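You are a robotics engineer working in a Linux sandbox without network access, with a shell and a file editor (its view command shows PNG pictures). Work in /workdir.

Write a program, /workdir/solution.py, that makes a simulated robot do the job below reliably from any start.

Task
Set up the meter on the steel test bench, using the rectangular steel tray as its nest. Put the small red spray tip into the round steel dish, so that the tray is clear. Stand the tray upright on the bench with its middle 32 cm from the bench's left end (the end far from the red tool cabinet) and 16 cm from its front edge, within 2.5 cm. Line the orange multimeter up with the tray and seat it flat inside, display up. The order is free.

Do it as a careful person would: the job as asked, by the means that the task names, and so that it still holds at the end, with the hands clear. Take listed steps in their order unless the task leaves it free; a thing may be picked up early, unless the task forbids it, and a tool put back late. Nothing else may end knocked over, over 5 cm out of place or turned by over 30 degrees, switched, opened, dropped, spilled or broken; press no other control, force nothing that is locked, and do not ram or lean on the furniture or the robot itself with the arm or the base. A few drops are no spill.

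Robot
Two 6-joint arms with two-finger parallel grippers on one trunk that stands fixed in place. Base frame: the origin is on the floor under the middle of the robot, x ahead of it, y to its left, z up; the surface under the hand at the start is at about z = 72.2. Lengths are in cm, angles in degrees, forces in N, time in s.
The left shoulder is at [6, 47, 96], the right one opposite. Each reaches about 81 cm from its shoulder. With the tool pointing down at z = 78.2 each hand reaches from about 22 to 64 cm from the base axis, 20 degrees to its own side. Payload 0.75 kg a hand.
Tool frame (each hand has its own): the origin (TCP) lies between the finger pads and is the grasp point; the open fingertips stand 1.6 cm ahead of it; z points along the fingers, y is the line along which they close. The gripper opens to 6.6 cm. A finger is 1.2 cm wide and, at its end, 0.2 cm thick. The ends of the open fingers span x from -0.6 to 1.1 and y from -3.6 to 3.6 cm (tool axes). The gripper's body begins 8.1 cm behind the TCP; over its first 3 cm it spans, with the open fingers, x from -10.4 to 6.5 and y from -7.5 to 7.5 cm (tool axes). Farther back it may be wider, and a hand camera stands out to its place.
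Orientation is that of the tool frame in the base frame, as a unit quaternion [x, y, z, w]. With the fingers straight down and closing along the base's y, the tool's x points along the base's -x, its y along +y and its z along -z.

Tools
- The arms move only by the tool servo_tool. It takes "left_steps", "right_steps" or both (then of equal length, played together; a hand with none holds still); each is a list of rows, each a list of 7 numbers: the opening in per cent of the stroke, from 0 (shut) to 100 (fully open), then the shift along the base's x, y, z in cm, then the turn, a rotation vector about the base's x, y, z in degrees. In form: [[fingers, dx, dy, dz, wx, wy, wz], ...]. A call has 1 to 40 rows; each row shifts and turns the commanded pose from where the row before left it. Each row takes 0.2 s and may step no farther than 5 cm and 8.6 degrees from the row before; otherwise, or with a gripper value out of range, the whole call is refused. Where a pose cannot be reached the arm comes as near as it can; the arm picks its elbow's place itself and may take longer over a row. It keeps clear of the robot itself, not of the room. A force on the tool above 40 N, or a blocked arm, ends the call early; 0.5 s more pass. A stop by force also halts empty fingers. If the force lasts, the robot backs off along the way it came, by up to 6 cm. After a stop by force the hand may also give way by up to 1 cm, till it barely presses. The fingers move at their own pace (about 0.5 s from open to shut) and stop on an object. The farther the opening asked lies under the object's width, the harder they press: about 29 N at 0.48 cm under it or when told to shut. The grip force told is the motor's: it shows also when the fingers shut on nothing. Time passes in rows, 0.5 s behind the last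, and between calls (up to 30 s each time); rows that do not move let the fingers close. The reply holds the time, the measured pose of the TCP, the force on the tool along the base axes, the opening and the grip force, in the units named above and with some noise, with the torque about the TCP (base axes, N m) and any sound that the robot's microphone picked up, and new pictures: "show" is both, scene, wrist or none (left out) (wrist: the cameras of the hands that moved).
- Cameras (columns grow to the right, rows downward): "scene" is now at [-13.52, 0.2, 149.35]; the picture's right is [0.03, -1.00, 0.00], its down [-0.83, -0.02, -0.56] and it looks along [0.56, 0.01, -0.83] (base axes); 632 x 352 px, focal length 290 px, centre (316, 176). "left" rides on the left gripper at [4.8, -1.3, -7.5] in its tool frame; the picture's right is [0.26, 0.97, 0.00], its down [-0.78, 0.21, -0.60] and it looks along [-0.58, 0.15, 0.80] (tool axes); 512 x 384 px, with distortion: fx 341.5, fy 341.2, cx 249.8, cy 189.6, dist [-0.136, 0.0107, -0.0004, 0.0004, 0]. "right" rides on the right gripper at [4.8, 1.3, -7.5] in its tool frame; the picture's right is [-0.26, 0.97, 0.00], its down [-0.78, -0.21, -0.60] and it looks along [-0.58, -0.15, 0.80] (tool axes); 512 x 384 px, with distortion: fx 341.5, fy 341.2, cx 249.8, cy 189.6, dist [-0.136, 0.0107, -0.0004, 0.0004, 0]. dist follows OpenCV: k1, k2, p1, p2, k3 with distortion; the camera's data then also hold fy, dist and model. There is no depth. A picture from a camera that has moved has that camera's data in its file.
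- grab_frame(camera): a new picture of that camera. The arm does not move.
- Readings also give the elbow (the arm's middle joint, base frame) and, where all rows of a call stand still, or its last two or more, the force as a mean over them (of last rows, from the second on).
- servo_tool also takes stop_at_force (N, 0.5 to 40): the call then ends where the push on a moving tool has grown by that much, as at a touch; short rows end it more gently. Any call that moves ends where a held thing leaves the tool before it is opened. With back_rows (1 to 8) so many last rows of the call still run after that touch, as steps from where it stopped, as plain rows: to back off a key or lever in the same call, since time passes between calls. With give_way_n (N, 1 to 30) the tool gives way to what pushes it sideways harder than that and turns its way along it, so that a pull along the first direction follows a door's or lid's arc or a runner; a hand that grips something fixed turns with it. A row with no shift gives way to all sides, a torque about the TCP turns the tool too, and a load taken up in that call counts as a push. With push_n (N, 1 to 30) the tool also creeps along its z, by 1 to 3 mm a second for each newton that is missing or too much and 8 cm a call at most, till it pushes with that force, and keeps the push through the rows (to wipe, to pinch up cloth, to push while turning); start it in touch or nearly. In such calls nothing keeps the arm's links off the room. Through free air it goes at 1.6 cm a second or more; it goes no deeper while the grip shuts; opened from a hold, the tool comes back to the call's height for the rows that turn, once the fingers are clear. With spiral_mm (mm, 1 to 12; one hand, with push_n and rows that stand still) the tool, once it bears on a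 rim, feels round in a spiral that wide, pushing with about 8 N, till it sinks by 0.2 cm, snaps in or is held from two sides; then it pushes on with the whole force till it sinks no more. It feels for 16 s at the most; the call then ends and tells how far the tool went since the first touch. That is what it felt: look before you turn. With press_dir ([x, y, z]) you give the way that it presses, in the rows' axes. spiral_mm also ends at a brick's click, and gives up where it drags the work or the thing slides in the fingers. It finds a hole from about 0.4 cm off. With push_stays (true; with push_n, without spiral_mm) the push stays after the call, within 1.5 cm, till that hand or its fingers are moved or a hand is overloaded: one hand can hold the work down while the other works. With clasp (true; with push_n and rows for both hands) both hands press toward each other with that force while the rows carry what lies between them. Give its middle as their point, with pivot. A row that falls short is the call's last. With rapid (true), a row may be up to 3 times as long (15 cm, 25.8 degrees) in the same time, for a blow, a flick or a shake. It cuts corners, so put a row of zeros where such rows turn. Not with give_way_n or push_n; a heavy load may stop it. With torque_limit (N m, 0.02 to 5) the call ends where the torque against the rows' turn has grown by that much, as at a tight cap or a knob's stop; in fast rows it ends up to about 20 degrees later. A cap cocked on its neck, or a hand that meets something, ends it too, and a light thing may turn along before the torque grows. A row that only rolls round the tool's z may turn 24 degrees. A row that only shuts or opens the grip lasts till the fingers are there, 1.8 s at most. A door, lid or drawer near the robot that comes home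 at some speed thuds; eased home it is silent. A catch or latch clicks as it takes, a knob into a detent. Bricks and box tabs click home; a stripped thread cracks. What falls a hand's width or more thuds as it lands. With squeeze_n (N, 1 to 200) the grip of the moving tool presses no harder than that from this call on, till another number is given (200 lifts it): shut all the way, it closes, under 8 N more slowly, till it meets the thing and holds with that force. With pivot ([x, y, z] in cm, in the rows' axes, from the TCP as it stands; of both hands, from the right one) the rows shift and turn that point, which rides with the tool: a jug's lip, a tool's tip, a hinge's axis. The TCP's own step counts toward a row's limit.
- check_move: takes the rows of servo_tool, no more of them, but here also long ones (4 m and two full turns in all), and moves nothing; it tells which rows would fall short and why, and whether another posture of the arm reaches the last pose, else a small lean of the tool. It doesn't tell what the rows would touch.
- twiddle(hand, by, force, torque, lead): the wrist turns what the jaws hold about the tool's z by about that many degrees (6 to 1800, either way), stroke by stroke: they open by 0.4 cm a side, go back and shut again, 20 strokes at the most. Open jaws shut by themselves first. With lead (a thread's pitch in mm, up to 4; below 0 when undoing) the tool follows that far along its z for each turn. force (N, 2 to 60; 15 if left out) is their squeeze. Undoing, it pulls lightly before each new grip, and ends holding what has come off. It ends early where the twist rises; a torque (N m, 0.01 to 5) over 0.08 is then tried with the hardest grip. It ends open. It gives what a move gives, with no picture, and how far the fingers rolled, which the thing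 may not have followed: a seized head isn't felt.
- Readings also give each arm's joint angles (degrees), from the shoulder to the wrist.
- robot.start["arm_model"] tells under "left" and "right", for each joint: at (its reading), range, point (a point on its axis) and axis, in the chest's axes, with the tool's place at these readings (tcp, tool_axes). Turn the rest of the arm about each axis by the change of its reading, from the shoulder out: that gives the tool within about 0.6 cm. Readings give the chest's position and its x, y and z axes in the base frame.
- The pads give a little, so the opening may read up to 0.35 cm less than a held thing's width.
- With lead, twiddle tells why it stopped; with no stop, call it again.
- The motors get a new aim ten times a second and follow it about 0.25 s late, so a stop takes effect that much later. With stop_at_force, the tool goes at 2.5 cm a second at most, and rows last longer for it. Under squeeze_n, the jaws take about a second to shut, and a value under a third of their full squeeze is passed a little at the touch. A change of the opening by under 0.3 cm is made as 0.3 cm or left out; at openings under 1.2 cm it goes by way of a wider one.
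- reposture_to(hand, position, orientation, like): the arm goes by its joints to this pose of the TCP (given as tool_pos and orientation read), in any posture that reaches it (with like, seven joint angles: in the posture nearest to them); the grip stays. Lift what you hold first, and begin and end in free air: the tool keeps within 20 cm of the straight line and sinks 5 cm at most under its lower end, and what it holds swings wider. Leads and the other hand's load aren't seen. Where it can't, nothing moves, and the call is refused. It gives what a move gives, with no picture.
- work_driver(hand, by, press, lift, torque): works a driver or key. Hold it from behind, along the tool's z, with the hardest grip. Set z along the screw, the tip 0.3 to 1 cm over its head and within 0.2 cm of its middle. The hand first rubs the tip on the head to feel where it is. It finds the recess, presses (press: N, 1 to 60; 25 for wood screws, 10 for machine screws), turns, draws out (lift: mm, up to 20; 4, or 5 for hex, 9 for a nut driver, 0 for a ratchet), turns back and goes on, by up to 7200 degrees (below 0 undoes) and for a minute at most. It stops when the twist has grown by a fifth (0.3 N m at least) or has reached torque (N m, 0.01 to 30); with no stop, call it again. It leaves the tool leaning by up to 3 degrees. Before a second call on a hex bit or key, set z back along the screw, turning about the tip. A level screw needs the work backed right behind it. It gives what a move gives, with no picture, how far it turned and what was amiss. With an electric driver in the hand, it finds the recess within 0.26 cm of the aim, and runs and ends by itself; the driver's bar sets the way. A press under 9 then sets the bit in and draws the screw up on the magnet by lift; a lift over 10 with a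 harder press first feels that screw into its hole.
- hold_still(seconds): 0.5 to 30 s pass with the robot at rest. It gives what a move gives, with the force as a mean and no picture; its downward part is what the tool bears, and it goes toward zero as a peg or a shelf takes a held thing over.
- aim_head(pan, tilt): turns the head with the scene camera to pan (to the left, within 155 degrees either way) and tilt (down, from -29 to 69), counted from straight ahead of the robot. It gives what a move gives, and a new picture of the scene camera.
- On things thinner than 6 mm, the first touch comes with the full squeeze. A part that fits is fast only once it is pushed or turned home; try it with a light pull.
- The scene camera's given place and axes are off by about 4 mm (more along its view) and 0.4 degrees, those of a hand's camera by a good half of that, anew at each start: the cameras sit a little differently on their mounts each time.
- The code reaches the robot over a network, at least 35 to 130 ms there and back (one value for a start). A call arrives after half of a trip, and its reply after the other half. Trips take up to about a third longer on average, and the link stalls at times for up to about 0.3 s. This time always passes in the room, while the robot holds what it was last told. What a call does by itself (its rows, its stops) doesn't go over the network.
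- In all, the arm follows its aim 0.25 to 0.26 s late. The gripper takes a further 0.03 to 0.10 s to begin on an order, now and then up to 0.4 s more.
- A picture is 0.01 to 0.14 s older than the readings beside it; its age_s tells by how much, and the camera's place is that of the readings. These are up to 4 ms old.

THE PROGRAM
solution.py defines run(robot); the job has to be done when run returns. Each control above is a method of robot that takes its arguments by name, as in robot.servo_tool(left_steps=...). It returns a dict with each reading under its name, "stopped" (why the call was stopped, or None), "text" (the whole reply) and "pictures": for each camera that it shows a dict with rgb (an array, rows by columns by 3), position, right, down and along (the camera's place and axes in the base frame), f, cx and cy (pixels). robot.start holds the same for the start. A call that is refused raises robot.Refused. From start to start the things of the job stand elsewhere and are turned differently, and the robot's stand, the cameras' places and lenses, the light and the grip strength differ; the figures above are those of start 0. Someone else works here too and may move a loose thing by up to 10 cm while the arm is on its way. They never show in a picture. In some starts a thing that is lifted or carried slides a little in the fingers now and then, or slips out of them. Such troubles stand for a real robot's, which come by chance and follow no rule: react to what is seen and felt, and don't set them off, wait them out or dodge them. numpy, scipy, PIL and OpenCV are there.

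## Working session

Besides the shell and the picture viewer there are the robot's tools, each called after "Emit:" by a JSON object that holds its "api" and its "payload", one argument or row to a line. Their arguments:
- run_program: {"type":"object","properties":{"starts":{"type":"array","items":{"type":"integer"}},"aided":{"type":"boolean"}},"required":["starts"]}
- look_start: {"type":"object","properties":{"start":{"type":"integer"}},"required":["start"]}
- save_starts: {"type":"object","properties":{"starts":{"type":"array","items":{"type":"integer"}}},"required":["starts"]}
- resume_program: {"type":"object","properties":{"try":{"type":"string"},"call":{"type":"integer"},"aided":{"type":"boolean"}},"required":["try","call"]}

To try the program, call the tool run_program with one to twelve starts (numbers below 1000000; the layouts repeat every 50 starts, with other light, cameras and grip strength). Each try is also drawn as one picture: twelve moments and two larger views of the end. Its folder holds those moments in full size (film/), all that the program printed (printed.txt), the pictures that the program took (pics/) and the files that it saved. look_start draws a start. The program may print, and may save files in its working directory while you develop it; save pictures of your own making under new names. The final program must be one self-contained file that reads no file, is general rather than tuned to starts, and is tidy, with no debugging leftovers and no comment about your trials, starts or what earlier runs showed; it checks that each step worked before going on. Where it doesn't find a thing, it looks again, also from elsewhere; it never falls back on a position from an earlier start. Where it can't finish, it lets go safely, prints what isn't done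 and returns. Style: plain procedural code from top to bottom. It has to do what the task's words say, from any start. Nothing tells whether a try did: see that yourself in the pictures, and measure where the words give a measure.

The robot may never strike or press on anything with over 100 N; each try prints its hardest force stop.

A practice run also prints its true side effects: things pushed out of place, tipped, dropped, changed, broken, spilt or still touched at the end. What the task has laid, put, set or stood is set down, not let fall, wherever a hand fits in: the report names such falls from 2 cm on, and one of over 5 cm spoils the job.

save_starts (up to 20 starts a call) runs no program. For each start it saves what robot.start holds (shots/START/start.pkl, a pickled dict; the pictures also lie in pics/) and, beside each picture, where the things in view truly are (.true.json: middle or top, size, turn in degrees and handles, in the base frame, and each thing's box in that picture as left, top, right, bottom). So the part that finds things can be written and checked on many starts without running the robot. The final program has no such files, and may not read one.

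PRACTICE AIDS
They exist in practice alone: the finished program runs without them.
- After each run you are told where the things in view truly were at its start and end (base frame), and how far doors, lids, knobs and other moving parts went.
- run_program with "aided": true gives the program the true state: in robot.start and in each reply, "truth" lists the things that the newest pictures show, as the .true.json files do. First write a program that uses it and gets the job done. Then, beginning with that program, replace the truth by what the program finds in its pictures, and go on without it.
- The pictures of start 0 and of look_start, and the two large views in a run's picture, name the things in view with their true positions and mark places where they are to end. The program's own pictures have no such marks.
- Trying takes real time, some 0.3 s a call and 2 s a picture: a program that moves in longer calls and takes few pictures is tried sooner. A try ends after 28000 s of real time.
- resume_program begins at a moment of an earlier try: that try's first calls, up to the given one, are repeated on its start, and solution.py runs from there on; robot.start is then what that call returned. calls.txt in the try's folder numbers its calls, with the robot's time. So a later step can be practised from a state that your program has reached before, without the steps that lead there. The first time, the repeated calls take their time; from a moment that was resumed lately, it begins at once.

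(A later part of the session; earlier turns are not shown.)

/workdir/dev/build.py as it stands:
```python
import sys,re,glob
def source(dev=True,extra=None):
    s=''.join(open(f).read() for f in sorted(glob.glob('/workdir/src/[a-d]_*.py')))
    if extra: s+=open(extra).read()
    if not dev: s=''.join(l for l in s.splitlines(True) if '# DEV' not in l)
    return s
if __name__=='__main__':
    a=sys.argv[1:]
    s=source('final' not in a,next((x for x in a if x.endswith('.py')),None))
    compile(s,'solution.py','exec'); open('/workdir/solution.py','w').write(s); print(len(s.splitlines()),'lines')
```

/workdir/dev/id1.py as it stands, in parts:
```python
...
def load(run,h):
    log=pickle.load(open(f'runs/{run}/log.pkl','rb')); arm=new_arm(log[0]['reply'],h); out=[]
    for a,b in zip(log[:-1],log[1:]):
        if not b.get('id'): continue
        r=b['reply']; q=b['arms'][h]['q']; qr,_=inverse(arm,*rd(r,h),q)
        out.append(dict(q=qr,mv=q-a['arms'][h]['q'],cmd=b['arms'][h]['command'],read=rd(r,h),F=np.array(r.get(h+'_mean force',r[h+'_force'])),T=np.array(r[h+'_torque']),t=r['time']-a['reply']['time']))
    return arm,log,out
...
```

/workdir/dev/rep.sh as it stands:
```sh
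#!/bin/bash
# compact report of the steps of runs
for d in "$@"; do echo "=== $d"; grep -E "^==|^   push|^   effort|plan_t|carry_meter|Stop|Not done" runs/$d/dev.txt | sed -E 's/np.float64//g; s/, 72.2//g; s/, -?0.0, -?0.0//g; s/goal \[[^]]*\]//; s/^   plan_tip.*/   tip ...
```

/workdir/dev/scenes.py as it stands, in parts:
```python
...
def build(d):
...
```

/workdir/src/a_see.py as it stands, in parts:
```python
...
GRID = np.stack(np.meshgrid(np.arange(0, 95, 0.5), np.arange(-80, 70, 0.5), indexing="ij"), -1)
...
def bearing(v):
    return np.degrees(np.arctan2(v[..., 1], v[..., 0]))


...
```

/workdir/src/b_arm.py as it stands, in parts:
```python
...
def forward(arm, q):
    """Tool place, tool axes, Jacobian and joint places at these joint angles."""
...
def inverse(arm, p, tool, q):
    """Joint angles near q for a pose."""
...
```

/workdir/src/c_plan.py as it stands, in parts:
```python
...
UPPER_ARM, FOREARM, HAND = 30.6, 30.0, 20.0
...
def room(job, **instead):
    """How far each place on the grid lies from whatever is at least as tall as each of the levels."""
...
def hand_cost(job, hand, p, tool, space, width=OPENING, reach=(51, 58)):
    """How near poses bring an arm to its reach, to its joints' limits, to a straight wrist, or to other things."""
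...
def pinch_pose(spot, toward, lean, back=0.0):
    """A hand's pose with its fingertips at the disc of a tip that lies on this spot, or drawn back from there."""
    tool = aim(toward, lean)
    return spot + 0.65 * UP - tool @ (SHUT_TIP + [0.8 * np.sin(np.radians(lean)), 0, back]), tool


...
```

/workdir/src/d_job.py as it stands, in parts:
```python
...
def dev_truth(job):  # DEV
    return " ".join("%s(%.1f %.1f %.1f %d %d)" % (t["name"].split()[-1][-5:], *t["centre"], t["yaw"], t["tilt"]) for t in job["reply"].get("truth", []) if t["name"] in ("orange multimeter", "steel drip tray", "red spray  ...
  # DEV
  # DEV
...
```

Emit:
{"api": "run_program", "payload": {
  "starts": [30,31,32,33,34,35,36,37,38,39]
}}

```text
start 30: the program ran to its end; ended at 201 s after 67 calls; force stops 0; side effects: none; picture: runs/042_start30/film.png
truly, at the start (base frame, cm): red spray tip middle [37.0, 21.9, 74.0], turned -90.0 degrees; parts dish top [57.3, 18.2, 73.6], turned -162.0 degrees; steel drip tray middle [37.0, 21.9, 73.9], turned -90.0 degrees; the steel test bench top [42.0, 10.0, 72.2], turned -90.0 degrees; orange multimeter middle [30.3, -12.1, 75.0], turned 87.0 degrees; drip tray top [37.0, 21.9, 72.6], turned -90.0 degrees; steel parts dish middle [57.3, 18.2, 74.3], turned -162.0 degrees; black spray gun middle [50.3, -23.8, 73.8], turned -80.0 degrees; black filter housing middle [67.0, -18.4, 76.6], turned -90.0 degrees
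truly, at the end (base frame, cm): red spray tip middle [56.7, 19.3, 75.0], turned -64.0 degrees; parts dish top [57.3, 18.2, 73.6], turned -162.0 degrees; steel drip tray middle [36.9, 4.5, 73.9], turned -91.0 degrees; the steel test bench top [42.0, 10.0, 72.2], turned -90.0 degrees; orange multimeter middle [37.0, 4.4, 75.4], turned 89.0 degrees; brass hose nipple middle [27.0, -41.2, 73.9], turned -50.0 degrees; motor shaft middle [32.8, -64.4, 83.5], turned to 0.0 degrees (shut 0.0, open 360.0); brass hose union middle [41.0, -39.5, 73.7], turned -110.0 degrees; black spray gun middle [50.3, -23.8, 73.8], turned -80.0 degrees
truly, parts that move: motor shaft turns from 0 (shut) to 360 (open) degrees: 0 at the start, 0 to 0 on the way, 0 at the end
Done.

start 31: the program ran to its end; ended at 176 s after 63 calls; force stops 0; side effects: none; picture: runs/042_start31/film.png
truly, at the start (base frame, cm): red spray tip middle [42.0, 14.2, 74.0], turned -90.0 degrees; parts dish top [63.4, -5.2, 73.6], turned -164.0 degrees; steel drip tray middle [42.0, 14.2, 73.9], turned -90.0 degrees; the steel test bench top [47.0, 10.0, 72.2], turned -90.0 degrees; orange multimeter middle [36.2, -19.7, 75.0], turned -86.0 degrees; drip tray top [42.0, 14.2, 72.6], turned -90.0 degrees; brass hose nipple middle [32.0, -41.2, 73.9], turned -50.0 degrees; steel parts dish middle [63.4, -5.2, 74.3], turned -164.0 degrees
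truly, at the end (base frame, cm): red spray tip middle [63.8, -4.7, 75.0], turned -110.0 degrees; parts dish top [63.4, -5.2, 73.6], turned -164.0 degrees; steel drip tray middle [41.7, 4.7, 73.9], turned -91.0 degrees; the steel test bench top [47.0, 10.0, 72.2], turned -90.0 degrees; orange multimeter middle [41.7, 4.7, 75.4], turned -91.0 degrees; brass hose nipple middle [32.0, -41.2, 73.9], turned -50.0 degrees; motor shaft middle [37.8, -64.4, 83.5], turned to 0.0 degrees (shut 0.0, open 360.0); brass hose union middle [46.0, -47.2, 73.7], turned -110.0 degrees
truly, parts that move: motor shaft turns from 0 (shut) to 360 (open) degrees: 0 at the start, 0 to 0 on the way, 0 at the end
Done.

start 32: the program ran to its end; ended at 157 s after 63 calls; force stops 0; side effects: none; picture: runs/042_start32/film.png
truly, at the start (base frame, cm): red spray tip middle [44.2, 22.0, 74.0], turned -90.0 degrees; parts dish top [62.3, 4.4, 73.6], turned -64.0 degrees; steel drip tray middle [44.2, 22.0, 73.9], turned -90.0 degrees; the steel test bench top [47.0, 15.0, 72.2], turned -90.0 degrees; orange multimeter middle [31.7, -12.3, 75.0], turned 91.0 degrees; drip tray top [44.2, 22.0, 72.6], turned -90.0 degrees; steel parts dish middle [62.3, 4.4, 74.3], turned -64.0 degrees
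truly, at the end (base frame, cm): red spray tip middle [60.9, 4.5, 74.7], turned 67.0 degrees; parts dish top [62.3, 4.4, 73.6], turned -64.0 degrees; steel drip tray middle [42.2, 10.1, 73.9], turned -91.0 degrees; the steel test bench top [47.0, 15.0, 72.2], turned -90.0 degrees; orange multimeter middle [32.4, -7.9, 75.0], turned 93.0 degrees; drip tray top [42.2, 10.1, 72.6], turned -91.0 degrees; steel parts dish middle [62.3, 4.4, 74.3], turned -64.0 degrees; black filter housing middle [74.2, -18.3, 76.6], turned -90.0 degrees; motor shaft middle [37.8, -59.4, 83.5], turned to 0.0 degrees (shut 0.0, open 360.0); black spray gun middle [57.5, -23.7, 73.8], turned -80.0 degrees; brass hose nipple middle [32.0, -36.2, 73.9], turned -50.0 degrees; brass hose union middle [48.2, -39.4, 73.7], turned -110.0 degrees; drive isolator middle [78.6, -11.1, 120.9], turned to 0.0 degrees (shut 0.0, open 90.0)
truly, parts that move: motor shaft turns from 0 (shut) to 360 (open) degrees: 0 at the start, 0 to 0 on the way, 0 at the end; drive isolator turns from 0 (shut) to 90 (open) degrees: 0 at the start, 0 to 0 on the way, 0 at the end
Not done: the tray was not found

start 33: the program ran to its end; ended at 203 s after 71 calls; force stops 0; side effects: none; picture: runs/042_start33/film.png
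truly, at the start (base frame, cm): red spray tip middle [40.0, 22.0, 74.0], turned -90.0 degrees; parts dish top [58.5, 4.7, 73.6], turned 93.0 degrees; steel drip tray middle [40.0, 22.0, 73.9], turned -90.0 degrees; the steel test bench top [42.0, 15.0, 72.2], turned -90.0 degrees; orange multimeter middle [32.0, -6.1, 75.0], turned 79.0 degrees; drip tray top [40.0, 22.0, 72.6], turned -90.0 degrees; steel parts dish middle [58.5, 4.7, 74.3], turned 93.0 degrees; brass hose nipple middle [27.0, -36.2, 73.9], turned -50.0 degrees
truly, at the end (base frame, cm): red spray tip middle [59.0, 4.7, 75.0], turned -28.0 degrees; parts dish top [58.5, 4.7, 73.6], turned 93.0 degrees; steel drip tray middle [37.3, 10.4, 73.9], turned -90.0 degrees; the steel test bench top [42.0, 15.0, 72.2], turned -90.0 degrees; orange multimeter middle [37.3, 10.5, 75.4], turned 89.0 degrees; motor shaft middle [32.8, -59.4, 83.5], turned to 0.0 degrees (shut 0.0, open 360.0); brass hose nipple middle [27.0, -36.2, 73.9], turned -50.0 degrees; brass hose union middle [44.0, -39.4, 73.7], turned -110.0 degrees
truly, parts that move: motor shaft turns from 0 (shut) to 360 (open) degrees: 0 at the start, 0 to 0 on the way, 0 at the end
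Done.

start 34: the program ran to its end; ended at 193 s after 68 calls; force stops 0; side effects: none; picture: runs/042_start34/film.png
truly, at the start (base frame, cm): red spray tip middle [37.0, 19.4, 74.0], turned -90.0 degrees; parts dish top [58.3, 8.3, 73.6], turned -13.0 degrees; steel drip tray middle [37.0, 19.4, 73.9], turned -90.0 degrees; the steel test bench top [42.0, 10.0, 72.2], turned -90.0 degrees; orange multimeter middle [28.8, -11.8, 75.0], turned 41.0 degrees; drip tray top [37.0, 19.4, 72.6], turned -90.0 degrees; black spray gun middle [50.3, -26.3, 73.8], turned -80.0 degrees; steel parts dish middle [58.3, 8.3, 74.3], turned -13.0 degrees; black filter housing middle [67.0, -21.0, 76.6], turned -90.0 degrees; brass hose nipple middle [27.0, -41.2, 73.9], turned -50.0 degrees; brass hose union middle [41.0, -42.0, 73.7], turned -110.0 degrees
truly, at the end (base frame, cm): red spray tip middle [57.9, 10.1, 75.0], turned -73.0 degrees; parts dish top [58.3, 8.3, 73.6], turned -13.0 degrees; steel drip tray middle [37.1, 5.1, 73.9], turned -91.0 degrees; the steel test bench top [42.0, 10.0, 72.2], turned -90.0 degrees; orange multimeter middle [37.1, 5.1, 75.4], turned 89.0 degrees; brass hose nipple middle [27.0, -41.2, 73.9], turned -50.0 degrees; motor shaft middle [32.8, -64.4, 83.5], turned to 0.0 degrees (shut 0.0, open 360.0); brass hose union middle [41.0, -42.0, 73.7], turned -110.0 degrees; black spray gun middle [50.3, -26.3, 73.8], turned -80.0 degrees
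truly, parts that move: motor shaft turns from 0 (shut) to 360 (open) degrees: 0 at the start, 0 to 0 on the way, 0 at the end
Done.

start 35: the program ran to its end; ended at 144 s after 55 calls; force stops 0; side effects: none; picture: runs/042_start35/film.png
truly, at the start (base frame, cm): red spray tip middle [39.2, 17.0, 74.0], turned -90.0 degrees; parts dish top [53.8, -4.3, 73.6], turned 72.0 degrees; steel drip tray middle [39.2, 17.0, 73.9], turned -90.0 degrees; the steel test bench top [37.0, 10.0, 72.2], turned -90.0 degrees; orange multimeter middle [31.8, -19.5, 75.0], turned -120.0 degrees; drip tray top [39.2, 17.0, 72.6], turned -90.0 degrees; steel parts dish middle [53.8, -4.3, 74.3], turned 72.0 degrees; drive isolator middle [68.6, -16.1, 120.9], turned to 0.0 degrees (shut 0.0, open 90.0); black spray gun middle [52.5, -28.7, 73.8], turned -80.0 degrees; brass hose nipple middle [22.0, -41.2, 73.9], turned -50.0 degrees
truly, at the end (base frame, cm): red spray tip middle [51.9, -5.5, 75.0], turned -113.0 degrees; parts dish top [53.8, -4.3, 73.6], turned 72.0 degrees; steel drip tray middle [31.3, 5.1, 73.9], turned -91.0 degrees; the steel test bench top [37.0, 10.0, 72.2], turned -90.0 degrees; orange multimeter middle [31.3, 5.2, 75.4], turned -90.0 degrees; motor shaft middle [27.8, -64.4, 83.5], turned to 0.0 degrees (shut 0.0, open 360.0); brass hose nipple middle [22.0, -41.2, 73.9], turned -50.0 degrees; brass hose union middle [43.2, -44.4, 73.7], turned -110.0 degrees; black spray gun middle [52.5, -28.7, 73.8], turned -80.0 degrees
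truly, parts that move: drive isolator turns from 0 (shut) to 90 (open) degrees: 0 at the start, 0 to 0 on the way, 0 at the end; motor shaft turns from 0 (shut) to 360 (open) degrees: 0 at the start, 0 to 0 on the way, 0 at the end
Done.

start 36: the program ran to its end; ended at 206 s after 71 calls; force stops 0; side effects: none; picture: runs/042_start36/film.png
truly, at the start (base frame, cm): red spray tip middle [42.0, 20.8, 74.0], turned -90.0 degrees; parts dish top [63.7, 5.5, 73.6], turned -150.0 degrees; steel drip tray middle [42.0, 20.8, 73.9], turned -90.0 degrees; the steel test bench top [47.0, 10.0, 72.2], turned -90.0 degrees; orange multimeter middle [32.8, -16.8, 75.0], turned -27.0 degrees; drip tray top [42.0, 20.8, 72.6], turned -90.0 degrees; steel parts dish middle [63.7, 5.5, 74.3], turned -150.0 degrees; black spray gun middle [55.3, -24.9, 73.8], turned -80.0 degrees; brass hose nipple middle [32.0, -41.2, 73.9], turned -50.0 degrees; brass hose union middle [46.0, -40.6, 73.7], turned -110.0 degrees
truly, at the end (base frame, cm): red spray tip middle [64.0, 5.9, 75.0], turned -30.0 degrees; parts dish top [63.7, 5.5, 73.6], turned -150.0 degrees; steel drip tray middle [41.1, 4.4, 73.9], turned -91.0 degrees; the steel test bench top [47.0, 10.0, 72.2], turned -90.0 degrees; orange multimeter middle [41.1, 4.4, 75.4], turned -91.0 degrees; brass hose nipple middle [32.0, -41.2, 73.9], turned -50.0 degrees; motor shaft middle [37.8, -64.4, 83.5], turned to 0.0 degrees (shut 0.0, open 360.0); brass hose union middle [46.0, -40.6, 73.7], turned -110.0 degrees
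truly, parts that move: motor shaft turns from 0 (shut) to 360 (open) degrees: 0 at the start, 0 to 0 on the way, 0 at the end
Done.

start 37: the program ran to its end; ended at 144 s after 56 calls; force stops 0; side effects: none; picture: runs/042_start37/film.png
truly, at the start (base frame, cm): red spray tip middle [37.0, 21.9, 74.0], turned -90.0 degrees; parts dish top [56.7, 17.5, 73.6], turned -170.0 degrees; steel drip tray middle [37.0, 21.9, 73.9], turned -90.0 degrees; the steel test bench top [42.0, 10.0, 72.2], turned -90.0 degrees; orange multimeter middle [30.8, -14.3, 75.0], turned 78.0 degrees; drip tray top [37.0, 21.9, 72.6], turned -90.0 degrees; steel parts dish middle [56.7, 17.5, 74.3], turned -170.0 degrees; black spray gun middle [50.3, -23.7, 73.8], turned -80.0 degrees; black filter housing middle [67.0, -18.4, 76.6], turned -90.0 degrees; brass hose union middle [41.0, -39.4, 73.7], turned -110.0 degrees; brass hose nipple middle [27.0, -41.2, 73.9], turned -50.0 degrees
truly, at the end (base frame, cm): red spray tip middle [57.1, 17.6, 75.0], turned -69.0 degrees; parts dish top [56.7, 17.5, 73.6], turned -170.0 degrees; steel drip tray middle [36.7, 4.9, 73.9], turned -90.0 degrees; the steel test bench top [42.0, 10.0, 72.2], turned -90.0 degrees; orange multimeter middle [36.6, 4.9, 75.4], turned 89.0 degrees; brass hose nipple middle [27.0, -41.2, 73.9], turned -50.0 degrees; motor shaft middle [32.8, -64.4, 83.5], turned to 0.0 degrees (shut 0.0, open 360.0); brass hose union middle [41.0, -39.4, 73.7], turned -110.0 degrees; black spray gun middle [50.3, -23.7, 73.8], turned -80.0 degrees
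truly, parts that move: motor shaft turns from 0 (shut) to 360 (open) degrees: 0 at the start, 0 to 0 on the way, 0 at the end
Done.

start 38: the program ran to its end; ended at 242 s after 87 calls; force stops 0; side effects: none; picture: runs/042_start38/film.png
truly, at the start (base frame, cm): red spray tip middle [37.0, 27.1, 74.0], turned -90.0 degrees; parts dish top [55.6, 7.8, 73.6], turned -171.0 degrees; steel drip tray middle [37.0, 27.1, 73.9], turned -90.0 degrees; the steel test bench top [42.0, 15.0, 72.2], turned -90.0 degrees; orange multimeter middle [34.0, -6.8, 75.0], turned -1.0 degrees; drip tray top [37.0, 27.1, 72.6], turned -90.0 degrees; steel parts dish middle [55.6, 7.8, 74.3], turned -171.0 degrees
truly, at the end (base frame, cm): red spray tip middle [54.9, 9.8, 75.0], turned -34.0 degrees; parts dish top [55.6, 7.8, 73.6], turned -171.0 degrees; steel drip tray middle [37.0, 10.3, 73.9], turned -91.0 degrees; the steel test bench top [42.0, 15.0, 72.2], turned -90.0 degrees; orange multimeter middle [37.2, 10.3, 75.4], turned -90.0 degrees; motor shaft middle [32.8, -59.4, 83.5], turned to 0.0 degrees (shut 0.0, open 360.0); brass hose nipple middle [27.0, -36.2, 73.9], turned -50.0 degrees; brass hose union middle [41.0, -34.3, 73.7], turned -110.0 degrees
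truly, parts that move: motor shaft turns from 0 (shut) to 360 (open) degrees: 0 at the start, 0 to 0 on the way, 0 at the end
Done.

start 39: the program ran to its end; ended at 242 s after 82 calls; force stops 0; side effects: none; picture: runs/042_start39/film.png
truly, at the start (base frame, cm): red spray tip middle [40.8, 17.0, 74.0], turned -90.0 degrees; parts dish top [60.8, 2.0, 73.6], turned -90.0 degrees; steel drip tray middle [40.8, 17.0, 73.9], turned -90.0 degrees; the steel test bench top [42.0, 10.0, 72.2], turned -90.0 degrees; orange multimeter middle [30.9, -13.4, 75.0], turned 173.0 degrees; drip tray top [40.8, 17.0, 72.6], turned -90.0 degrees; steel parts dish middle [60.8, 2.0, 74.3], turned -90.0 degrees; brass hose nipple middle [27.0, -41.2, 73.9], turned -50.0 degrees; black spray gun middle [54.1, -28.7, 73.8], turned -80.0 degrees; brass hose union middle [44.8, -44.4, 73.7], turned -110.0 degrees; black filter housing middle [70.8, -23.3, 76.6], turned -90.0 degrees
truly, at the end (base frame, cm): red spray tip middle [60.8, 2.1, 75.0], turned -31.0 degrees; parts dish top [60.8, 2.0, 73.6], turned -90.0 degrees; steel drip tray middle [35.4, 5.0, 73.9], turned -91.0 degrees; the steel test bench top [42.0, 10.0, 72.2], turned -90.0 degrees; orange multimeter middle [34.7, 5.2, 75.4], turned 89.0 degrees; brass hose nipple middle [27.0, -41.2, 73.9], turned -50.0 degrees; motor shaft middle [32.8, -64.4, 83.5], turned to 0.0 degrees (shut 0.0, open 360.0); brass hose union middle [44.8, -44.4, 73.7], turned -110.0 degrees; black spray gun middle [54.1, -28.7, 73.8], turned -80.0 degrees
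truly, parts that move: motor shaft turns from 0 (shut) to 360 (open) degrees: 0 at the start, 0 to 0 on the way, 0 at the end
Done.
```

View /workdir/runs/042_start32/film.png

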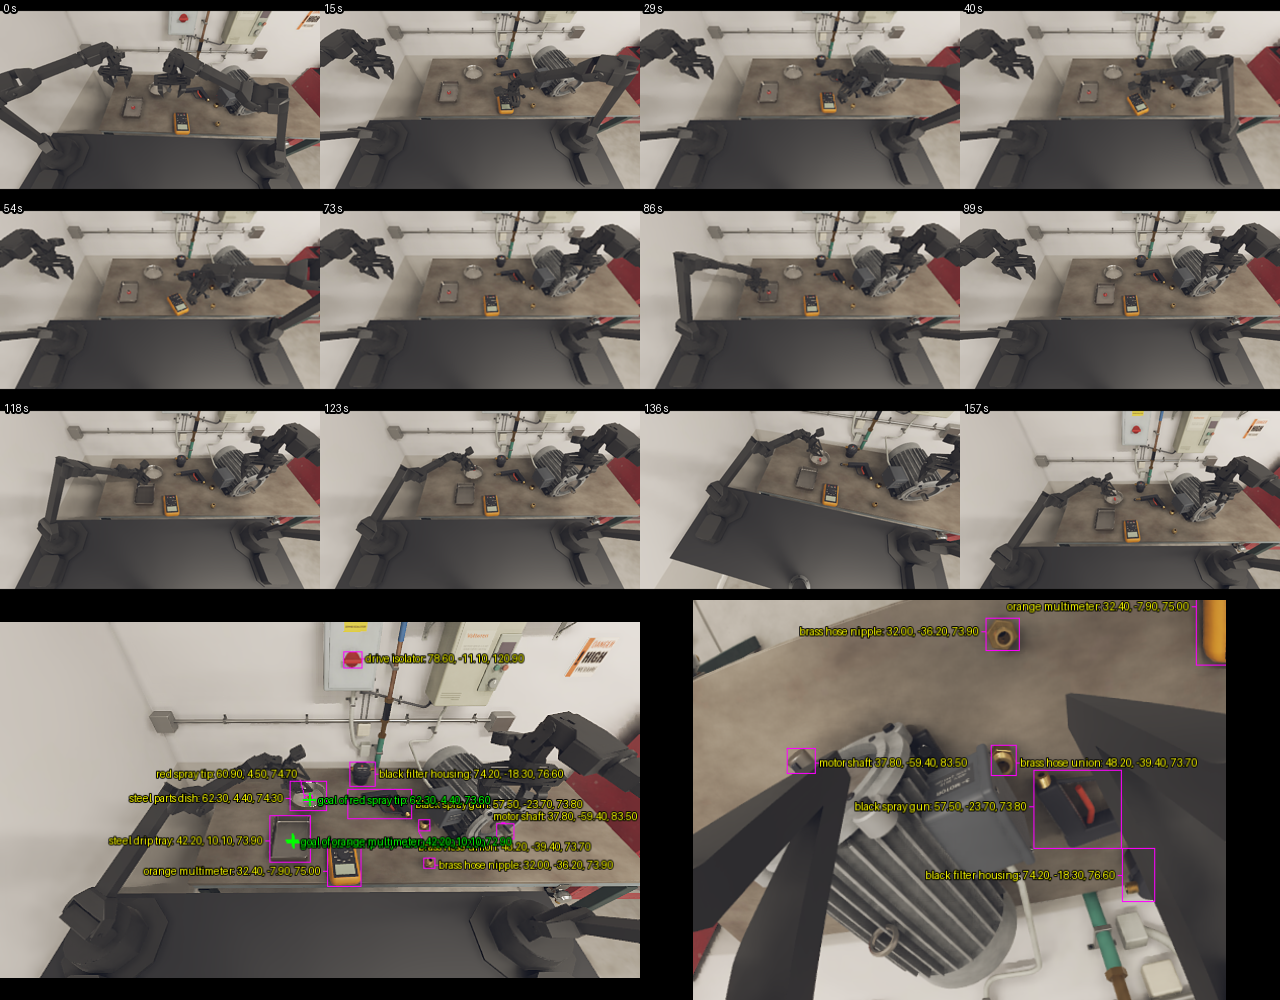

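```bash
cd /workdir; ls runs/042_start32 runs/042_start32/pics | head -100; cut -c1-150 runs/042_start32/calls.txt | tail -45
```

```text
runs/042_start32:
calls.txt
film
film.png
pics
printed.txt
solution.py

runs/042_start32/pics:
000_left.json
000_left.png
000_right.json
000_right.png
000_scene.json
000_scene.png
002_scene.json
002_scene.png
003_right.json
003_right.png
005_right.json
005_right.png
005_scene.json
005_scene.png
008_scene.json
008_scene.png
009_right.json
009_right.png
011_right.json
011_right.png
011_scene.json
011_scene.png
019_scene.json
019_scene.png
020_right.json
020_right.png
022_right.json
022_right.png
022_scene.json
022_scene.png
030_scene.json
030_scene.png
031_left.json
031_left.png
033_left.json
033_left.png
044_scene.json
044_scene.png
045_left.json
045_left.png
047_left.json
047_left.png
048_left.json
048_left.png
053_scene.json
053_scene.png
054_scene.json
054_scene.png
055_scene.json
055_scene.png
058_left.json
058_left.png
060_scene.json
060_scene.png
061_left.json
061_left.png
062_left.json
062_left.png
063_left.json
063_left.png
066_scene.json
066_scene.png
067_left.json
067_left.png
068_left.json
068_left.png
070_scene.json
070_scene.png
071_left.json
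071_left.png
072_left.json
072_left.png
074_scene.json
074_scene.png
075_left.json
075_left.png
076_left.json
076_left.png
19 65.8 s servo_tool
20 67.6 s servo_tool
21 72.8 s servo_tool
22 73.8 s aim_head
23 80.5 s servo_tool
24 83.6 s servo_tool
25 85.8 s servo_tool
26 87.8 s servo_tool
27 90.7 s servo_tool
28 91.9 s servo_tool
29 93.5 s servo_tool
30 94.8 s servo_tool
31 98.2 s servo_tool
32 99.3 s aim_head
33 106.0 s servo_tool
34 109.8 s servo_tool
35 111.2 s servo_tool
36 113.0 s servo_tool
37 114.6 s servo_tool
38 116.1 s servo_tool
39 118.4 s servo_tool
40 119.9 s servo_tool
41 122.6 s servo_tool
42 123.7 s servo_tool
43 125.3 s servo_tool
44 126.0 s servo_tool
45 126.9 s servo_tool
46 128.0 s aim_head
47 131.9 s servo_tool
48 132.9 s servo_tool
49 133.9 s servo_tool
50 134.9 s servo_tool
51 136.1 s aim_head
52 139.9 s servo_tool
53 140.9 s servo_tool
54 141.8 s servo_tool
55 143.2 s aim_head
56 147.2 s servo_tool
57 148.2 s servo_tool
58 149.2 s servo_tool
59 150.4 s aim_head
60 154.5 s servo_tool
61 155.5 s servo_tool
62 156.5 s servo_tool
63 157.3 s servo_tool
```

```bash
cd /workdir; python3 dev/build.py
```

```text
1468 lines
```

Emit:
{"api": "run_program", "payload": {
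  "starts": [32,39],
  "aided": true
}}

```text
start 32: the program ran to its end; ended at 220 s after 81 calls; force stops 2, the hardest at 40 N; side effects: none; picture: runs/043_start32/film.png
truly, at the start (base frame, cm): red spray tip middle [44.2, 22.0, 74.0], turned -90.0 degrees; parts dish top [62.3, 4.4, 73.6], turned -64.0 degrees; steel drip tray middle [44.2, 22.0, 73.9], turned -90.0 degrees; the steel test bench top [47.0, 15.0, 72.2], turned -90.0 degrees; orange multimeter middle [31.7, -12.3, 75.0], turned 91.0 degrees; drip tray top [44.2, 22.0, 72.6], turned -90.0 degrees; steel parts dish middle [62.3, 4.4, 74.3], turned -64.0 degrees
truly, at the end (base frame, cm): red spray tip middle [62.8, 4.3, 74.7], turned 132.0 degrees; parts dish top [62.3, 4.4, 73.6], turned -64.0 degrees; steel drip tray middle [42.6, 10.3, 73.9], turned -91.0 degrees; the steel test bench top [47.0, 15.0, 72.2], turned -90.0 degrees; orange multimeter middle [42.4, 10.2, 75.4], turned 89.0 degrees; motor shaft middle [37.8, -59.4, 83.5], turned to 0.0 degrees (shut 0.0, open 360.0); brass hose nipple middle [32.0, -36.2, 73.9], turned -50.0 degrees; brass hose union middle [48.2, -39.4, 73.7], turned -110.0 degrees
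truly, parts that move: motor shaft turns from 0 (shut) to 360 (open) degrees: 0 at the start, 0 to 0 on the way, 0 at the end
FTTTSTSFT Done.

start 39: the program ran to its end; ended at 235 s after 79 calls; force stops 0; side effects: none; picture: runs/043_start39/film.png
truly, at the start (base frame, cm): red spray tip middle [40.8, 17.0, 74.0], turned -90.0 degrees; parts dish top [60.8, 2.0, 73.6], turned -90.0 degrees; steel drip tray middle [40.8, 17.0, 73.9], turned -90.0 degrees; the steel test bench top [42.0, 10.0, 72.2], turned -90.0 degrees; orange multimeter middle [30.9, -13.4, 75.0], turned 173.0 degrees; drip tray top [40.8, 17.0, 72.6], turned -90.0 degrees; steel parts dish middle [60.8, 2.0, 74.3], turned -90.0 degrees; brass hose nipple middle [27.0, -41.2, 73.9], turned -50.0 degrees; black spray gun middle [54.1, -28.7, 73.8], turned -80.0 degrees; brass hose union middle [44.8, -44.4, 73.7], turned -110.0 degrees; black filter housing middle [70.8, -23.3, 76.6], turned -90.0 degrees
truly, at the end (base frame, cm): red spray tip middle [60.8, 2.1, 75.0], turned -27.0 degrees; parts dish top [60.8, 2.0, 73.6], turned -90.0 degrees; steel drip tray middle [37.0, 5.0, 73.9], turned -90.0 degrees; the steel test bench top [42.0, 10.0, 72.2], turned -90.0 degrees; orange multimeter middle [37.1, 5.0, 75.4], turned 90.0 degrees; brass hose nipple middle [27.0, -41.2, 73.9], turned -50.0 degrees; motor shaft middle [32.8, -64.4, 83.5], turned to 0.0 degrees (shut 0.0, open 360.0); brass hose union middle [44.8, -44.4, 73.7], turned -110.0 degrees; black spray gun middle [54.1, -28.7, 73.8], turned -80.0 degrees
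truly, parts that move: motor shaft turns from 0 (shut) to 360 (open) degrees: 0 at the start, 0 to 0 on the way, 0 at the end
TTTTTTT Done.
```

```bash
cd /workdir; bash dev/rep.sh 043_start32; awk '/plan_tip/{f=1} f' runs/043_start32/dev.txt | cut -c1-260 | sed -n 1,60p; cat runs/042_start32/printed.txt | tail -5
```

```text
=== 043_start32

4.3 [] meter [32.2, -11.7, 91.1] tray [44.1, 22.7, 90.4] tip [44.5, 22.7] tray(44.2 22.0 73.9 -90 0) meter(31.7 -12.3 75.0 91 0) effort 0.71 0.36 push right [180. -1.7 8. ] == done False
21.0 [] meter [36.1, -19.9, 87.6] tray [44.1, 22.7, 90.4] tip [44.5, 22.7] tray(44.2 22.0 73.9 -90 0) meter(35.5 -20.5 75.0 87 0) effort 7.75 0.36 push right [180. 1.7 10. ] == done True
47.3 [] meter [34.1, -11.3, 119.7] tray [44.1, 22.7, 90.4] tip [44.5, 22.7] tray(44.2 22.0 73.9 -90 0) meter(33.6 -11.9 75.0 119 0) effort 1.46 0.36 push right [180. -5.1 6. ] == done True
73.7 [] meter [32.6, -5.5, 92.1] tray [44.1, 22.7, 90.4] tip [44.5, 22.7] tray(44.2 22.0 73.9 -90 0) meter(32.2 -6.1 75.0 92 0) effort 0.36 0.36 tray left (0, 0, -90, 0) 0.0 == done True
98.6 [] meter [32.6, -5.5, 92.1] tray [42.5, 10.4, 90.1] tip [42.8, 10.7] tray(42.5 9.9 73.9 -91 0) meter(32.2 -6.1 75.0 92 0) effort 0.36 0.36 tip Stopped: stopped in row 3 (left hand): the force on the tool passed its limit at 40 N (the readings are from aft
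133.0 [] meter [32.6, -5.5, 92.1] tray [42.7, 10.4, 89.8] tip [66.2, 4.7] tray(42.5 9.9 73.9 -91 0) meter(32.2 -6.1 75.0 92 0) effort 0.36 0.36 carry_meter [0.35] Stopped: stopped in row 2 (left hand): the force on the tool passed its limit at 40 N (the readin
161.5 [] meter [32.8, -5.9, 89.9] tray [42.8, 10.5, 89.8] tip [66.2, 4.7] tray(42.6 10.2 73.9 -92 0) meter(32.4 -6.5 75.0 90 0) effort 0.39 0.36 carry_meter [0.38] == done True
219.5 [] meter [42.8, 10.7, 72.6, 89.5, 0.2, -0.1] tray [42.9, 10.8, 88.9] tip [66.2, 4.7] tray(42.6 10.3 73.9 -91 0) meter(42.4 10.2 75.4 89 0)

   plan_tip (np.float64(1.6781094706488962), 'left', 5.4, (array([42.76, 10.67, 72.6 ]), np.float64(-89.65050677517931), 27)) (np.float64(1.2893316928711185), (array([61.42,  6.55, 74.  ]), np.float64(-36.35950802384911), 36))
   #33 l [ 0.05  0.19 -0.13] [ 2. 68.  6.] F16
   observe left tray [ 0.27  0.02 -0.08 -0.41  0.08 -0.08] view 0.78 found 1.00 chi 0.4 [0.11 0.19 0.25 0.3  0.74 0.5 ]
   tip [42.5 10.5] 5.1929708
   #34 l [-0.02  0.08 -0.21] [ 38.  41. -80.] F7
   tip [42. 10.] 5.919433
   #35 l [ 0.07  0.06 -0.11] [ 39.  39. -80.] F15
   tip [42. 10.] 5.989622
   #36 l [ 0.07  0.13 -0.16] [ 40.  37. -80.] F16
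   tip width 2.65
   #38 l [0.14 0.14 0.33] [ 37.  41. -76.] F19
   tip width 2.65
   #39 l [-0.08  0.14 -0.26] [-11.  18.  19.] F19
   tip width 2.65
   see_dish [63.51  5.04] 0.6736174
   #40 l [ 0.06  0.07 -0.03] [ 61.  13. -67.] F17
   tip width 2.65
   see_dish [63.02  5.01] 0.6805876
   #41 l [ 0.07 -0.1  -0.05] [ 2. 46.  2.] F34
   tip width 2.65
   see_dish [62.49  4.95] 0.7091
   #42 l [-0.7   0.36 -3.18] [ 1. 44.  3.] F22
Stopped: stopped in row 3 (left hand): the force on the tool passed its limit at 40 N (the readings are from after the stop); the commanded pose is now the measured one
   tip [66.5  2.5] 6.5033207
== done True
   #45 l [ 0.35 -0.29  1.6 ] [ 2. 88.  9.] F12
   meter [32.6  -5.52 72.2  92.08  0.    0.  ] 1.0 1.0
   tip [66.5  4.5] 4.002277
   vessels dish [62.75  5.06] 0.90 tray [42.68 10.39 91.82] 0.82; dish [62.81  5.05] 0.90 tray [42.61 10.46 91.1 ] 0.78;
== t 133.0 [] goal [42.5, 10.8, 72.2, 90.0, 0.0, 0.0] meter [32.6, -5.5, 72.2, 92.1, 0.0, 0.0] tray [42.7, 10.4, 72.2, 89.8, -0.0, -0.0] dish [62.8, 5.1, 72.2, 8.0, -0.0, -0.0] tip [66.2, 4.7] tip(62.8 4.3 74.7 132 114) tray(42.5 9.9 73.9 -91 0) meter(32.2 -6.
   effort 0.36 0.36 [33.5  -7.25 72.2  90.    0.    0.  ]
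   carry_meter [0.35] {'lost': False, 'left': np.float64(-90.22976157423861), 'right': np.float64(84.77023842576139)}
   #47 l [0.15 0.24 1.27] [  6.  59. -25.] F16 r [ 0.01  0.05 -0.04] [  5.  51. -26.] F13
   observe left meter [-0.28 -0.25 -0.21 -0.18  0.17  0.1 ] view 0.98 found 1.00 chi 2.1 [0.15 0.11 0.23 0.56 0.55 0.66]
   observe right meter [ 0.13  0.14 -0.1  -0.17  0.05 -0.  ] view 1.00 found 1.00 chi 0.5 [0.16 0.13 0.31 0.57 0.71 0.71]
   #48 l [0.24 0.32 0.35] [ 94.  37. -30.] F6 r [-0.19 -0.05 -0.24] [ 99.  38. -45.] F6
   observe left meter [ 0.21 -0.27  0.31 -0.36 -0.53  0.04] view 0.62 found 1.00 chi 1.1 [0.07 0.07 0.17 0.52 0.54 0.68]
   observe right meter [-0.02 -0.24 -0.04 -0.1  -0.11 -0.01] view 0.45 found 0.97 chi 0.6 [0.12 0.08 0.27 0.63 0.88 1.07]
   #49 l [-0.06  0.24  0.15] [100.  37. -38.] F16 r [-0.18 -0.03 -0.08] [109.  39. -55.] F12
   observe left meter [-0.03 -0.02  0.08 -0.12  0.04  0.19] view 0.57 found 1.00 chi 0.2 [0.03 0.07 0.11 0.45 0.41 0.51]
   observe right meter [-0.02 -0.07  0.02  0.01 -0.04 -0.02] view 0.43 found 0.79 chi 0.2 [0.04 0.1  0.22 0.73 0.88 0.98]
   #50 l [-0.31  0.04  0.18] [103.  35. -39.] F14 r [ 0.02  0.13 -0.03] [112.  39. -58.] F13
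   #51 l [-0.46 -0.07  0.38] [103.  34. -39.] F17 r [-0.08  0.21  0.16] [112.  39. -58.] F12
   #52 r [-0.03  0.57  0.26] [113.  38. -58.] F19
Stopped: stopped in row 2 (left hand): the force on the tool passed its limit at 40 N (the readings are from after the stop); the commanded pose is now the measured one
   #55 l [ 0.21 -0.04  0.22] [105.  38. -43.] F19 r [ 0.19 -0.    0.33] [112.  38. -58.] F15
   #56 l [ 0.23 -0.16  0.45] [ 95.  39. -34.] F18 r [0.25 0.07 0.16] [ 98.  38. -44.] F14
== done False
   #57 l [ 0.4  -0.06  0.49] [ 1. 90. 11.] F7 r [ 0.28 -0.03  0.25] [-0. 93. 21.] F8
   meter [32.85 -5.9  72.2  89.89 -0.    0.  ] 1.0 1.0
   tip [66.5  4.5] 3.9435601
   vessels dish [62.72  5.08] 0.88 tray [42.81 10.71 91.27] 0.72; dish [62.75  5.12] 0.88 tray [42.8  10.76 91.6 ] 0.72;
== t 161.5 [] goal [42.5, 10.8, 72.2, 90.0, 0.0, 0.0] meter [32.8, -5.9, 72.2, 89.9, -0.0, 0.0] tray [42.8, 10.5, 72.2, 89.8, -0.0, -0.0] dish [62.8, 5.1, 72.2, -3.9, -0.0, 0.0] tip [66.2, 4.7] tip(62.8 4.3 74.7 132 114) tray(42.6 10.2 73.9 -92 0) meter(32.4 -
   effort 0.39 0.36 [33.5  -7.25 72.2  90.    0.    0.  ]
   carry_meter [0.38] {'lost': False, 'left': np.float64(-90.15746566565431), 'right': np.float64(84.84253433434569)}
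   #59 l [ 0.18 -0.03  0.48] [  6.  60. -24.] F16 r [0.09 0.12 0.42] [  5.  49. -26.] F12
   observe left meter [-0.05 -0.12 -0.22  0.38 -0.13 -0.15] view 1.00 found 1.00 chi 0.9 [0.16 0.11 0.24 0.56 0.57 0.68]
   observe right meter [-0.    0.12 -0.09  0.08  0.01  0.04] view 1.00 found 1.00 chi 0.4 [0.15 0.12 0.29 0.57 0.64 0.7 ]
   #60 l [ 0.07  0.11 -0.07] [ 90.  36. -25.] F6 r [-0.07 -0.18 -0.07] [100.  38. -45.] F7
   observe left meter [ 0.01  0.01  0.03  0.03 -0.01  0.09] view 0.55 found 1.00 chi 0.0 [0.1  0.07 0.2  0.57 0.63 0.84]
Not done: the tray was not found
```

```bash
cd /workdir; cat > /tmp/l.py <<'EOF'
import pickle, numpy as np, sys
sys.path.insert(0,'/workdir/dev')
import build
exec(build.source())
L=pickle.load(open('/workdir/runs/%s/log.pkl'%sys.argv[1],'rb'))
h=sys.argv[4] if len(sys.argv)>4 else 'left'
for i in range(int(sys.argv[2]),int(sys.argv[3])):
    r=L[i]['reply']; a=L[i]['job'][h]
    R=a['R']; z=R[:,2]
    far=norm(a['p']-HAND*z-a['points'][1])
    print(i,r['time'],'p',a['p'],'cmd',a['command'][0],'lean %.0f toward %.0f far %.1f'%(np.degrees(np.arccos(-z[2])),bearing(z),far),'J',r[h+'_joint angles'],'F',r[h+'_force'],'bias',a['bias'],dev_truth({'reply':r})[:32])
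    t=[l for l in r['text'].splitlines() if not l.startswith(('left','right','time','chest','head'))]
    if t: print('      ',' | '.join(t)[:400])
EOF
python3 /tmp/l.py 043_start32 37 47
```

```text
37 114.1 p [42.26 10.19 75.11] cmd [42.81  9.35 75.57] lean 27 toward -90 far 45.7 J [37.1, 43.7, 0.0, 90.5, 40.3, 37.1, -80.2] F [-13.3, 10.5, 5.4] bias [ 0.    0.03 -0.24  0.    0.45  0.  ] tip(42.2 9.9 74.1 -91 0) tray(42
38 115.7 p [42.14 10.29 78.8 ] cmd [42.89  9.6  81.18] lean 27 toward -90 far 45.5 J [37.1, 38.9, 0.0, 91.0, 36.7, 40.9, -75.7] F [12.8, -11.1, -8.6] bias [ 0.    0.03 -0.24  0.    0.45  0.  ] tip(42.1 10.0 77.8 -91 1) tray(4
39 118.5 p [50.38  8.71 79.3 ] cmd [51.1   8.44 79.44] lean 36 toward -36 far 46.9 J [41.6, 42.3, 0.0, 86.9, -11.4, 17.6, 19.3] F [-13.1, 13.7, 4.4] bias [ 0.   -0.25 -0.13  0.    0.48  0.  ] tip(49.9 8.0 78.2 -38 9) tray(42
40 120.3 p [52.89  7.91 79.75] cmd [53.69  7.1  80.41] lean 45 toward -50 far 47.3 J [36.3, 44.8, 0.0, 85.6, 61.2, 13.4, -67.2] F [-12.9, 7.1, 9.0] bias [ 0.   -0.21  0.17  0.    0.07  0.  ] tip(52.7 7.5 78.6 -52 18) tray(4
41 122.6 p [62.63  5.34 79.79] cmd [63.27  4.94 80.29] lean 36 toward -36 far 58.6 J [36.1, 68.8, 0.0, 32.0, 1.6, 45.9, 2.2] F [-27.9, 20.2, 3.7] bias [ 0.   -0.15  0.17  0.    0.39  0.  ] tip(62.2 4.7 78.7 -38 9) tray(42
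42 124.7 p [63.4   4.88 79.52] cmd [64.12  4.34 80.33] lean 38 toward -36 far 58.8 J [36.1, 70.7, 0.0, 29.8, 1.4, 43.6, 2.6] F [-18.7, 12.3, 4.5] bias [ 0.    0.06 -0.14  0.    0.34  0.  ] tip(62.9 4.1 78.4 -38 11) tray(4
43 126.2 p [63.47  4.83 79.65] cmd [64.12  4.34 80.33] lean 39 toward -36 far 58.8 J [36.1, 70.8, 0.0, 29.4, 1.4, 43.7, 2.6] F [-21.1, 15.2, 4.3] bias [ 0.    0.06  0.53  0.   -0.2   0.  ] tip(62.8 4.3 74.7 132 114) tray(
44 127.3 p [62.62  5.56 80.32] cmd [61.19  6.62 86.89] lean 38 toward -35 far 57.8 J [36.0, 65.2, 0.0, 39.3, 0.9, 39.7, 3.0] F [-27.1, 18.7, 2.3] bias [ 0.    0.06  0.53  0.   -0.2   0.  ] tip(62.8 4.3 74.7 132 114) tray(
       stops so far: 1, the hardest at 40 N | stopped in row 3 (left hand): the force on the tool passed its limit at 40 N (the readings are from after the stop); the commanded pose is now the measured one
45 131.9 p [ 29.65  44.29 103.4 ] cmd [ 29.79  43.28 105.33] lean 1 toward -171 far 36.6 J [6.9, -19.9, 0.0, 115.8, 1.9, 87.7, 9.1] F [11.4, -3.0, 2.7] bias [0. 0. 0. 0. 0. 0.] tip(62.8 4.3 74.7 132 114) tray(
       stops so far: 1, the hardest at 40 N
46 133.0 p [ 29.62  44.3  103.39] cmd [ 29.79  43.28 105.33] lean 1 toward -172 far 36.5 J [6.9, -19.9, 0.0, 115.8, 1.9, 87.7, 9.1] F [11.7, -2.5, 2.9] bias [ 0.   -0.07 -0.86  0.    0.59  0.  ] tip(62.8 4.3 74.7 132 114) tray(
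       stops so far: 1, the hardest at 40 N
```

```bash
cd /workdir; cat > /tmp/l2.py <<'EOF'
import pickle, numpy as np, sys
sys.path.insert(0,'/workdir/dev')
import build
exec(build.source())
L=pickle.load(open('/workdir/runs/043_start32/log.pkl','rb'))
job=L[41]['job']; a=job['left']
print(np.degrees(a['range']).T, a['points'])
print(np.degrees(job['right']['range']).T)
job['clutter']=np.zeros(GRID.shape[:2],np.float32)
print(job['dish'],a['error'])
for lean in (27,36,45,54,60):
  for toward in (-50,-36,-20):
    for spot in ([62.5,5,74],[61.1,6.4,74],[60,7.5,74]):
        p,tool=pinch_pose(np.array(spot,float),toward,lean)
        q=inverse(a,p,tool,a['q'])
        print(lean,toward,spot,'far %.1f'%norm(p-HAND*tool[:,2]-a['points'][1]),np.degrees(q).round(),'miss',norm(forward(a,q)[0]-p).round(2),'cost %.2f'%hand_cost(job,'left',p,tool,room(job,tip=None),4.0))
EOF
python3 /tmp/l2.py
```

```text
[[-175. -104.    2. -175. -105. -175.]
 [ 175.   70.  178.  175.  126.  175.]] [[  6.    46.98  91.2 ]
 [  6.    46.98  96.  ]
 [ 12.25  41.77 125.48]
 [ 27.6   28.96 124.74]
 [ 35.27  22.56 124.37]
 [ 35.19  22.66 113.89]]
[[-175. -104.    2. -175. -105. -175.]
 [ 175.   70.  178.  175.  126.  175.]]
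[63.02  5.01 72.2   5.78  0.   -0.  ] [ 0.13 -0.15 -0.04 -1.6  -2.09 -2.54  0.02  0.06 -0.01 -0.03 -0.12  0.05 -0.87  0.43  0.16]
27 -50 [62.5, 5, 74] far 61.4 [ 35.  70.   2.   7.  78. -15.] miss 16.59 cost 2.21
27 -50 [61.1, 6.4, 74] far 59.5 [ 34.  70.  33.   9.  51. -20.] miss 0.0 cost 1.80
27 -50 [60, 7.5, 74] far 57.9 [ 34.  64.  45.  10.  45. -22.] miss 0.0 cost 2.54
27 -36 [62.5, 5, 74] far 61.1 [37. 70. 13. -0. 60.  1.] miss 12.32 cost 2.09
27 -36 [61.1, 6.4, 74] far 59.2 [36. 68. 36. -0. 49.  1.] miss 0.0 cost 1.46
27 -36 [60, 7.5, 74] far 57.6 [36. 63. 47. -0. 43.  0.] miss 0.0 cost 2.24
27 -20 [62.5, 5, 74] far 61.6 [39. 70.  2. -9. 77. 19.] miss 16.8 cost 2.27
27 -20 [61.1, 6.4, 74] far 59.6 [ 39.  70.  32. -11.  53.  23.] miss 0.48 cost 1.84
27 -20 [60, 7.5, 74] far 58.0 [ 39.  64.  44. -12.  46.  25.] miss 0.0 cost 2.57
36 -50 [62.5, 5, 74] far 58.7 [ 34.  68.  39.  15.  38. -25.] miss 0.0 cost 1.25
36 -50 [61.1, 6.4, 74] far 56.8 [ 33.  62.  52.  18.  32. -29.] miss 0.0 cost 1.22
36 -50 [60, 7.5, 74] far 55.3 [ 33.  59.  59.  21.  29. -32.] miss 0.0 cost 2.40
36 -36 [62.5, 5, 74] far 58.3 [37. 67. 42. -1. 35.  1.] miss 0.0 cost 1.14
36 -36 [61.1, 6.4, 74] far 56.4 [36. 61. 54. -1. 29.  1.] miss 0.0 cost 1.15
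36 -36 [60, 7.5, 74] far 54.8 [36. 58. 61. -0. 25.  0.] miss 0.0 cost 2.44
36 -20 [62.5, 5, 74] far 58.9 [ 40.  69.  38. -18.  40.  30.] miss 0.0 cost 1.35
36 -20 [61.1, 6.4, 74] far 57.0 [ 40.  63.  51. -21.  34.  34.] miss 0.0 cost 1.26
36 -20 [60, 7.5, 74] far 55.4 [ 40.  59.  59. -23.  30.  36.] miss 0.0 cost 2.75
45 -50 [62.5, 5, 74] far 56.4 [ 33.  63.  54.  33.  22. -43.] miss 0.0 cost 1.37
45 -50 [61.1, 6.4, 74] far 54.5 [ 33.  59.  63.  41.  19. -52.] miss 0.0 cost 2.35
45 -50 [60, 7.5, 74] far 53.0 [ 32.  56.  69.  49.  17. -60.] miss 0.0 cost 3.84
45 -36 [62.5, 5, 74] far 55.9 [37. 62. 56. -2. 17.  2.] miss 0.0 cost 1.55
45 -36 [61.1, 6.4, 74] far 54.0 [36. 58. 65. -2. 12.  2.] miss 0.0 cost 2.58
45 -36 [60, 7.5, 74] far 52.5 [36. 55. 71. -1.  9.  1.] miss 0.0 cost 4.66
45 -20 [62.5, 5, 74] far 56.7 [ 41.  64.  52. -36.  25.  49.] miss 0.0 cost 1.38
45 -20 [61.1, 6.4, 74] far 54.7 [ 41.  60.  62. -44.  21.  57.] miss 0.0 cost 1.88
45 -20 [60, 7.5, 74] far 53.2 [ 41.  57.  68. -51.  19.  64.] miss 0.0 cost 3.69
54 -50 [62.5, 5, 74] far 54.6 [ 32.  62.  62.  78.  14. -88.] miss 0.0 cost 2.85
54 -50 [61.1, 6.4, 74] far 52.7 [  32.   58.   70.   94.   15. -105.] miss 0.0 cost 3.30
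54 -50 [60, 7.5, 74] far 51.2 [  32.   56.   76.  105.   15. -117.] miss 0.0 cost 4.91
54 -36 [62.5, 5, 74] far 54.0 [ 37.  61.  65. -39.   1.  39.] miss 0.02 cost 4.52
54 -36 [61.1, 6.4, 74] far 52.1 [36. 57. 73.  6. -4. -6.] miss 0.0 cost 7.71
54 -36 [60, 7.5, 74] far 50.5 [36. 55. 78.  1. -7. -1.] miss 0.0 cost 9.46
54 -20 [62.5, 5, 74] far 54.9 [ 42.  62.  61. -76.  18.  88.] miss 0.0 cost 2.59
54 -20 [61.1, 6.4, 74] far 53.0 [ 42.  59.  69. -90.  17. 103.] miss 0.0 cost 3.07
54 -20 [60, 7.5, 74] far 51.4 [  41.   56.   75. -100.   18.  113.] miss 0.0 cost 4.73
60 -50 [62.5, 5, 74] far 53.7 [  32.   62.   66.  114.   17. -124.] miss 0.0 cost 3.22
60 -50 [61.1, 6.4, 74] far 51.8 [  32.   59.   74.  124.   19. -135.] miss 0.0 cost 4.12
60 -50 [60, 7.5, 74] far 50.3 [  31.   57.   79.  130.   21. -141.] miss 0.0 cost 5.75
60 -36 [62.5, 5, 74] far 53.0 [ 37.  61.  69.   4. -10.  -4.] miss 0.0 cost 7.17
60 -36 [61.1, 6.4, 74] far 51.1 [ 37.  58.  76.   2. -14.  -2.] miss 0.0 cost 7.61
60 -36 [60, 7.5, 74] far 49.6 [ 36.  56.  81.   1. -17.  -1.] miss 0.0 cost 9.36
60 -20 [62.5, 5, 74] far 54.0 [  42.   63.   65. -106.   20.  118.] miss 0.0 cost 3.75
60 -20 [61.1, 6.4, 74] far 52.1 [  42.   59.   73. -116.   21.  129.] miss 0.0 cost 5.14
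60 -20 [60, 7.5, 74] far 50.6 [  42.   57.   78. -123.   23.  137.] miss 0.0 cost 5.50<string>:755: RuntimeWarning: overflow encountered in square
```

```bash
cd /workdir; cat > solution.py <<'EOF'
def run(robot):
    r = robot.start
    print("stopped:", r.get("stopped"))
    print("\n".join(l for l in r["text"].splitlines() if not l.startswith(("right", "chest", "head"))))
EOF
```

```text
(no output)
```

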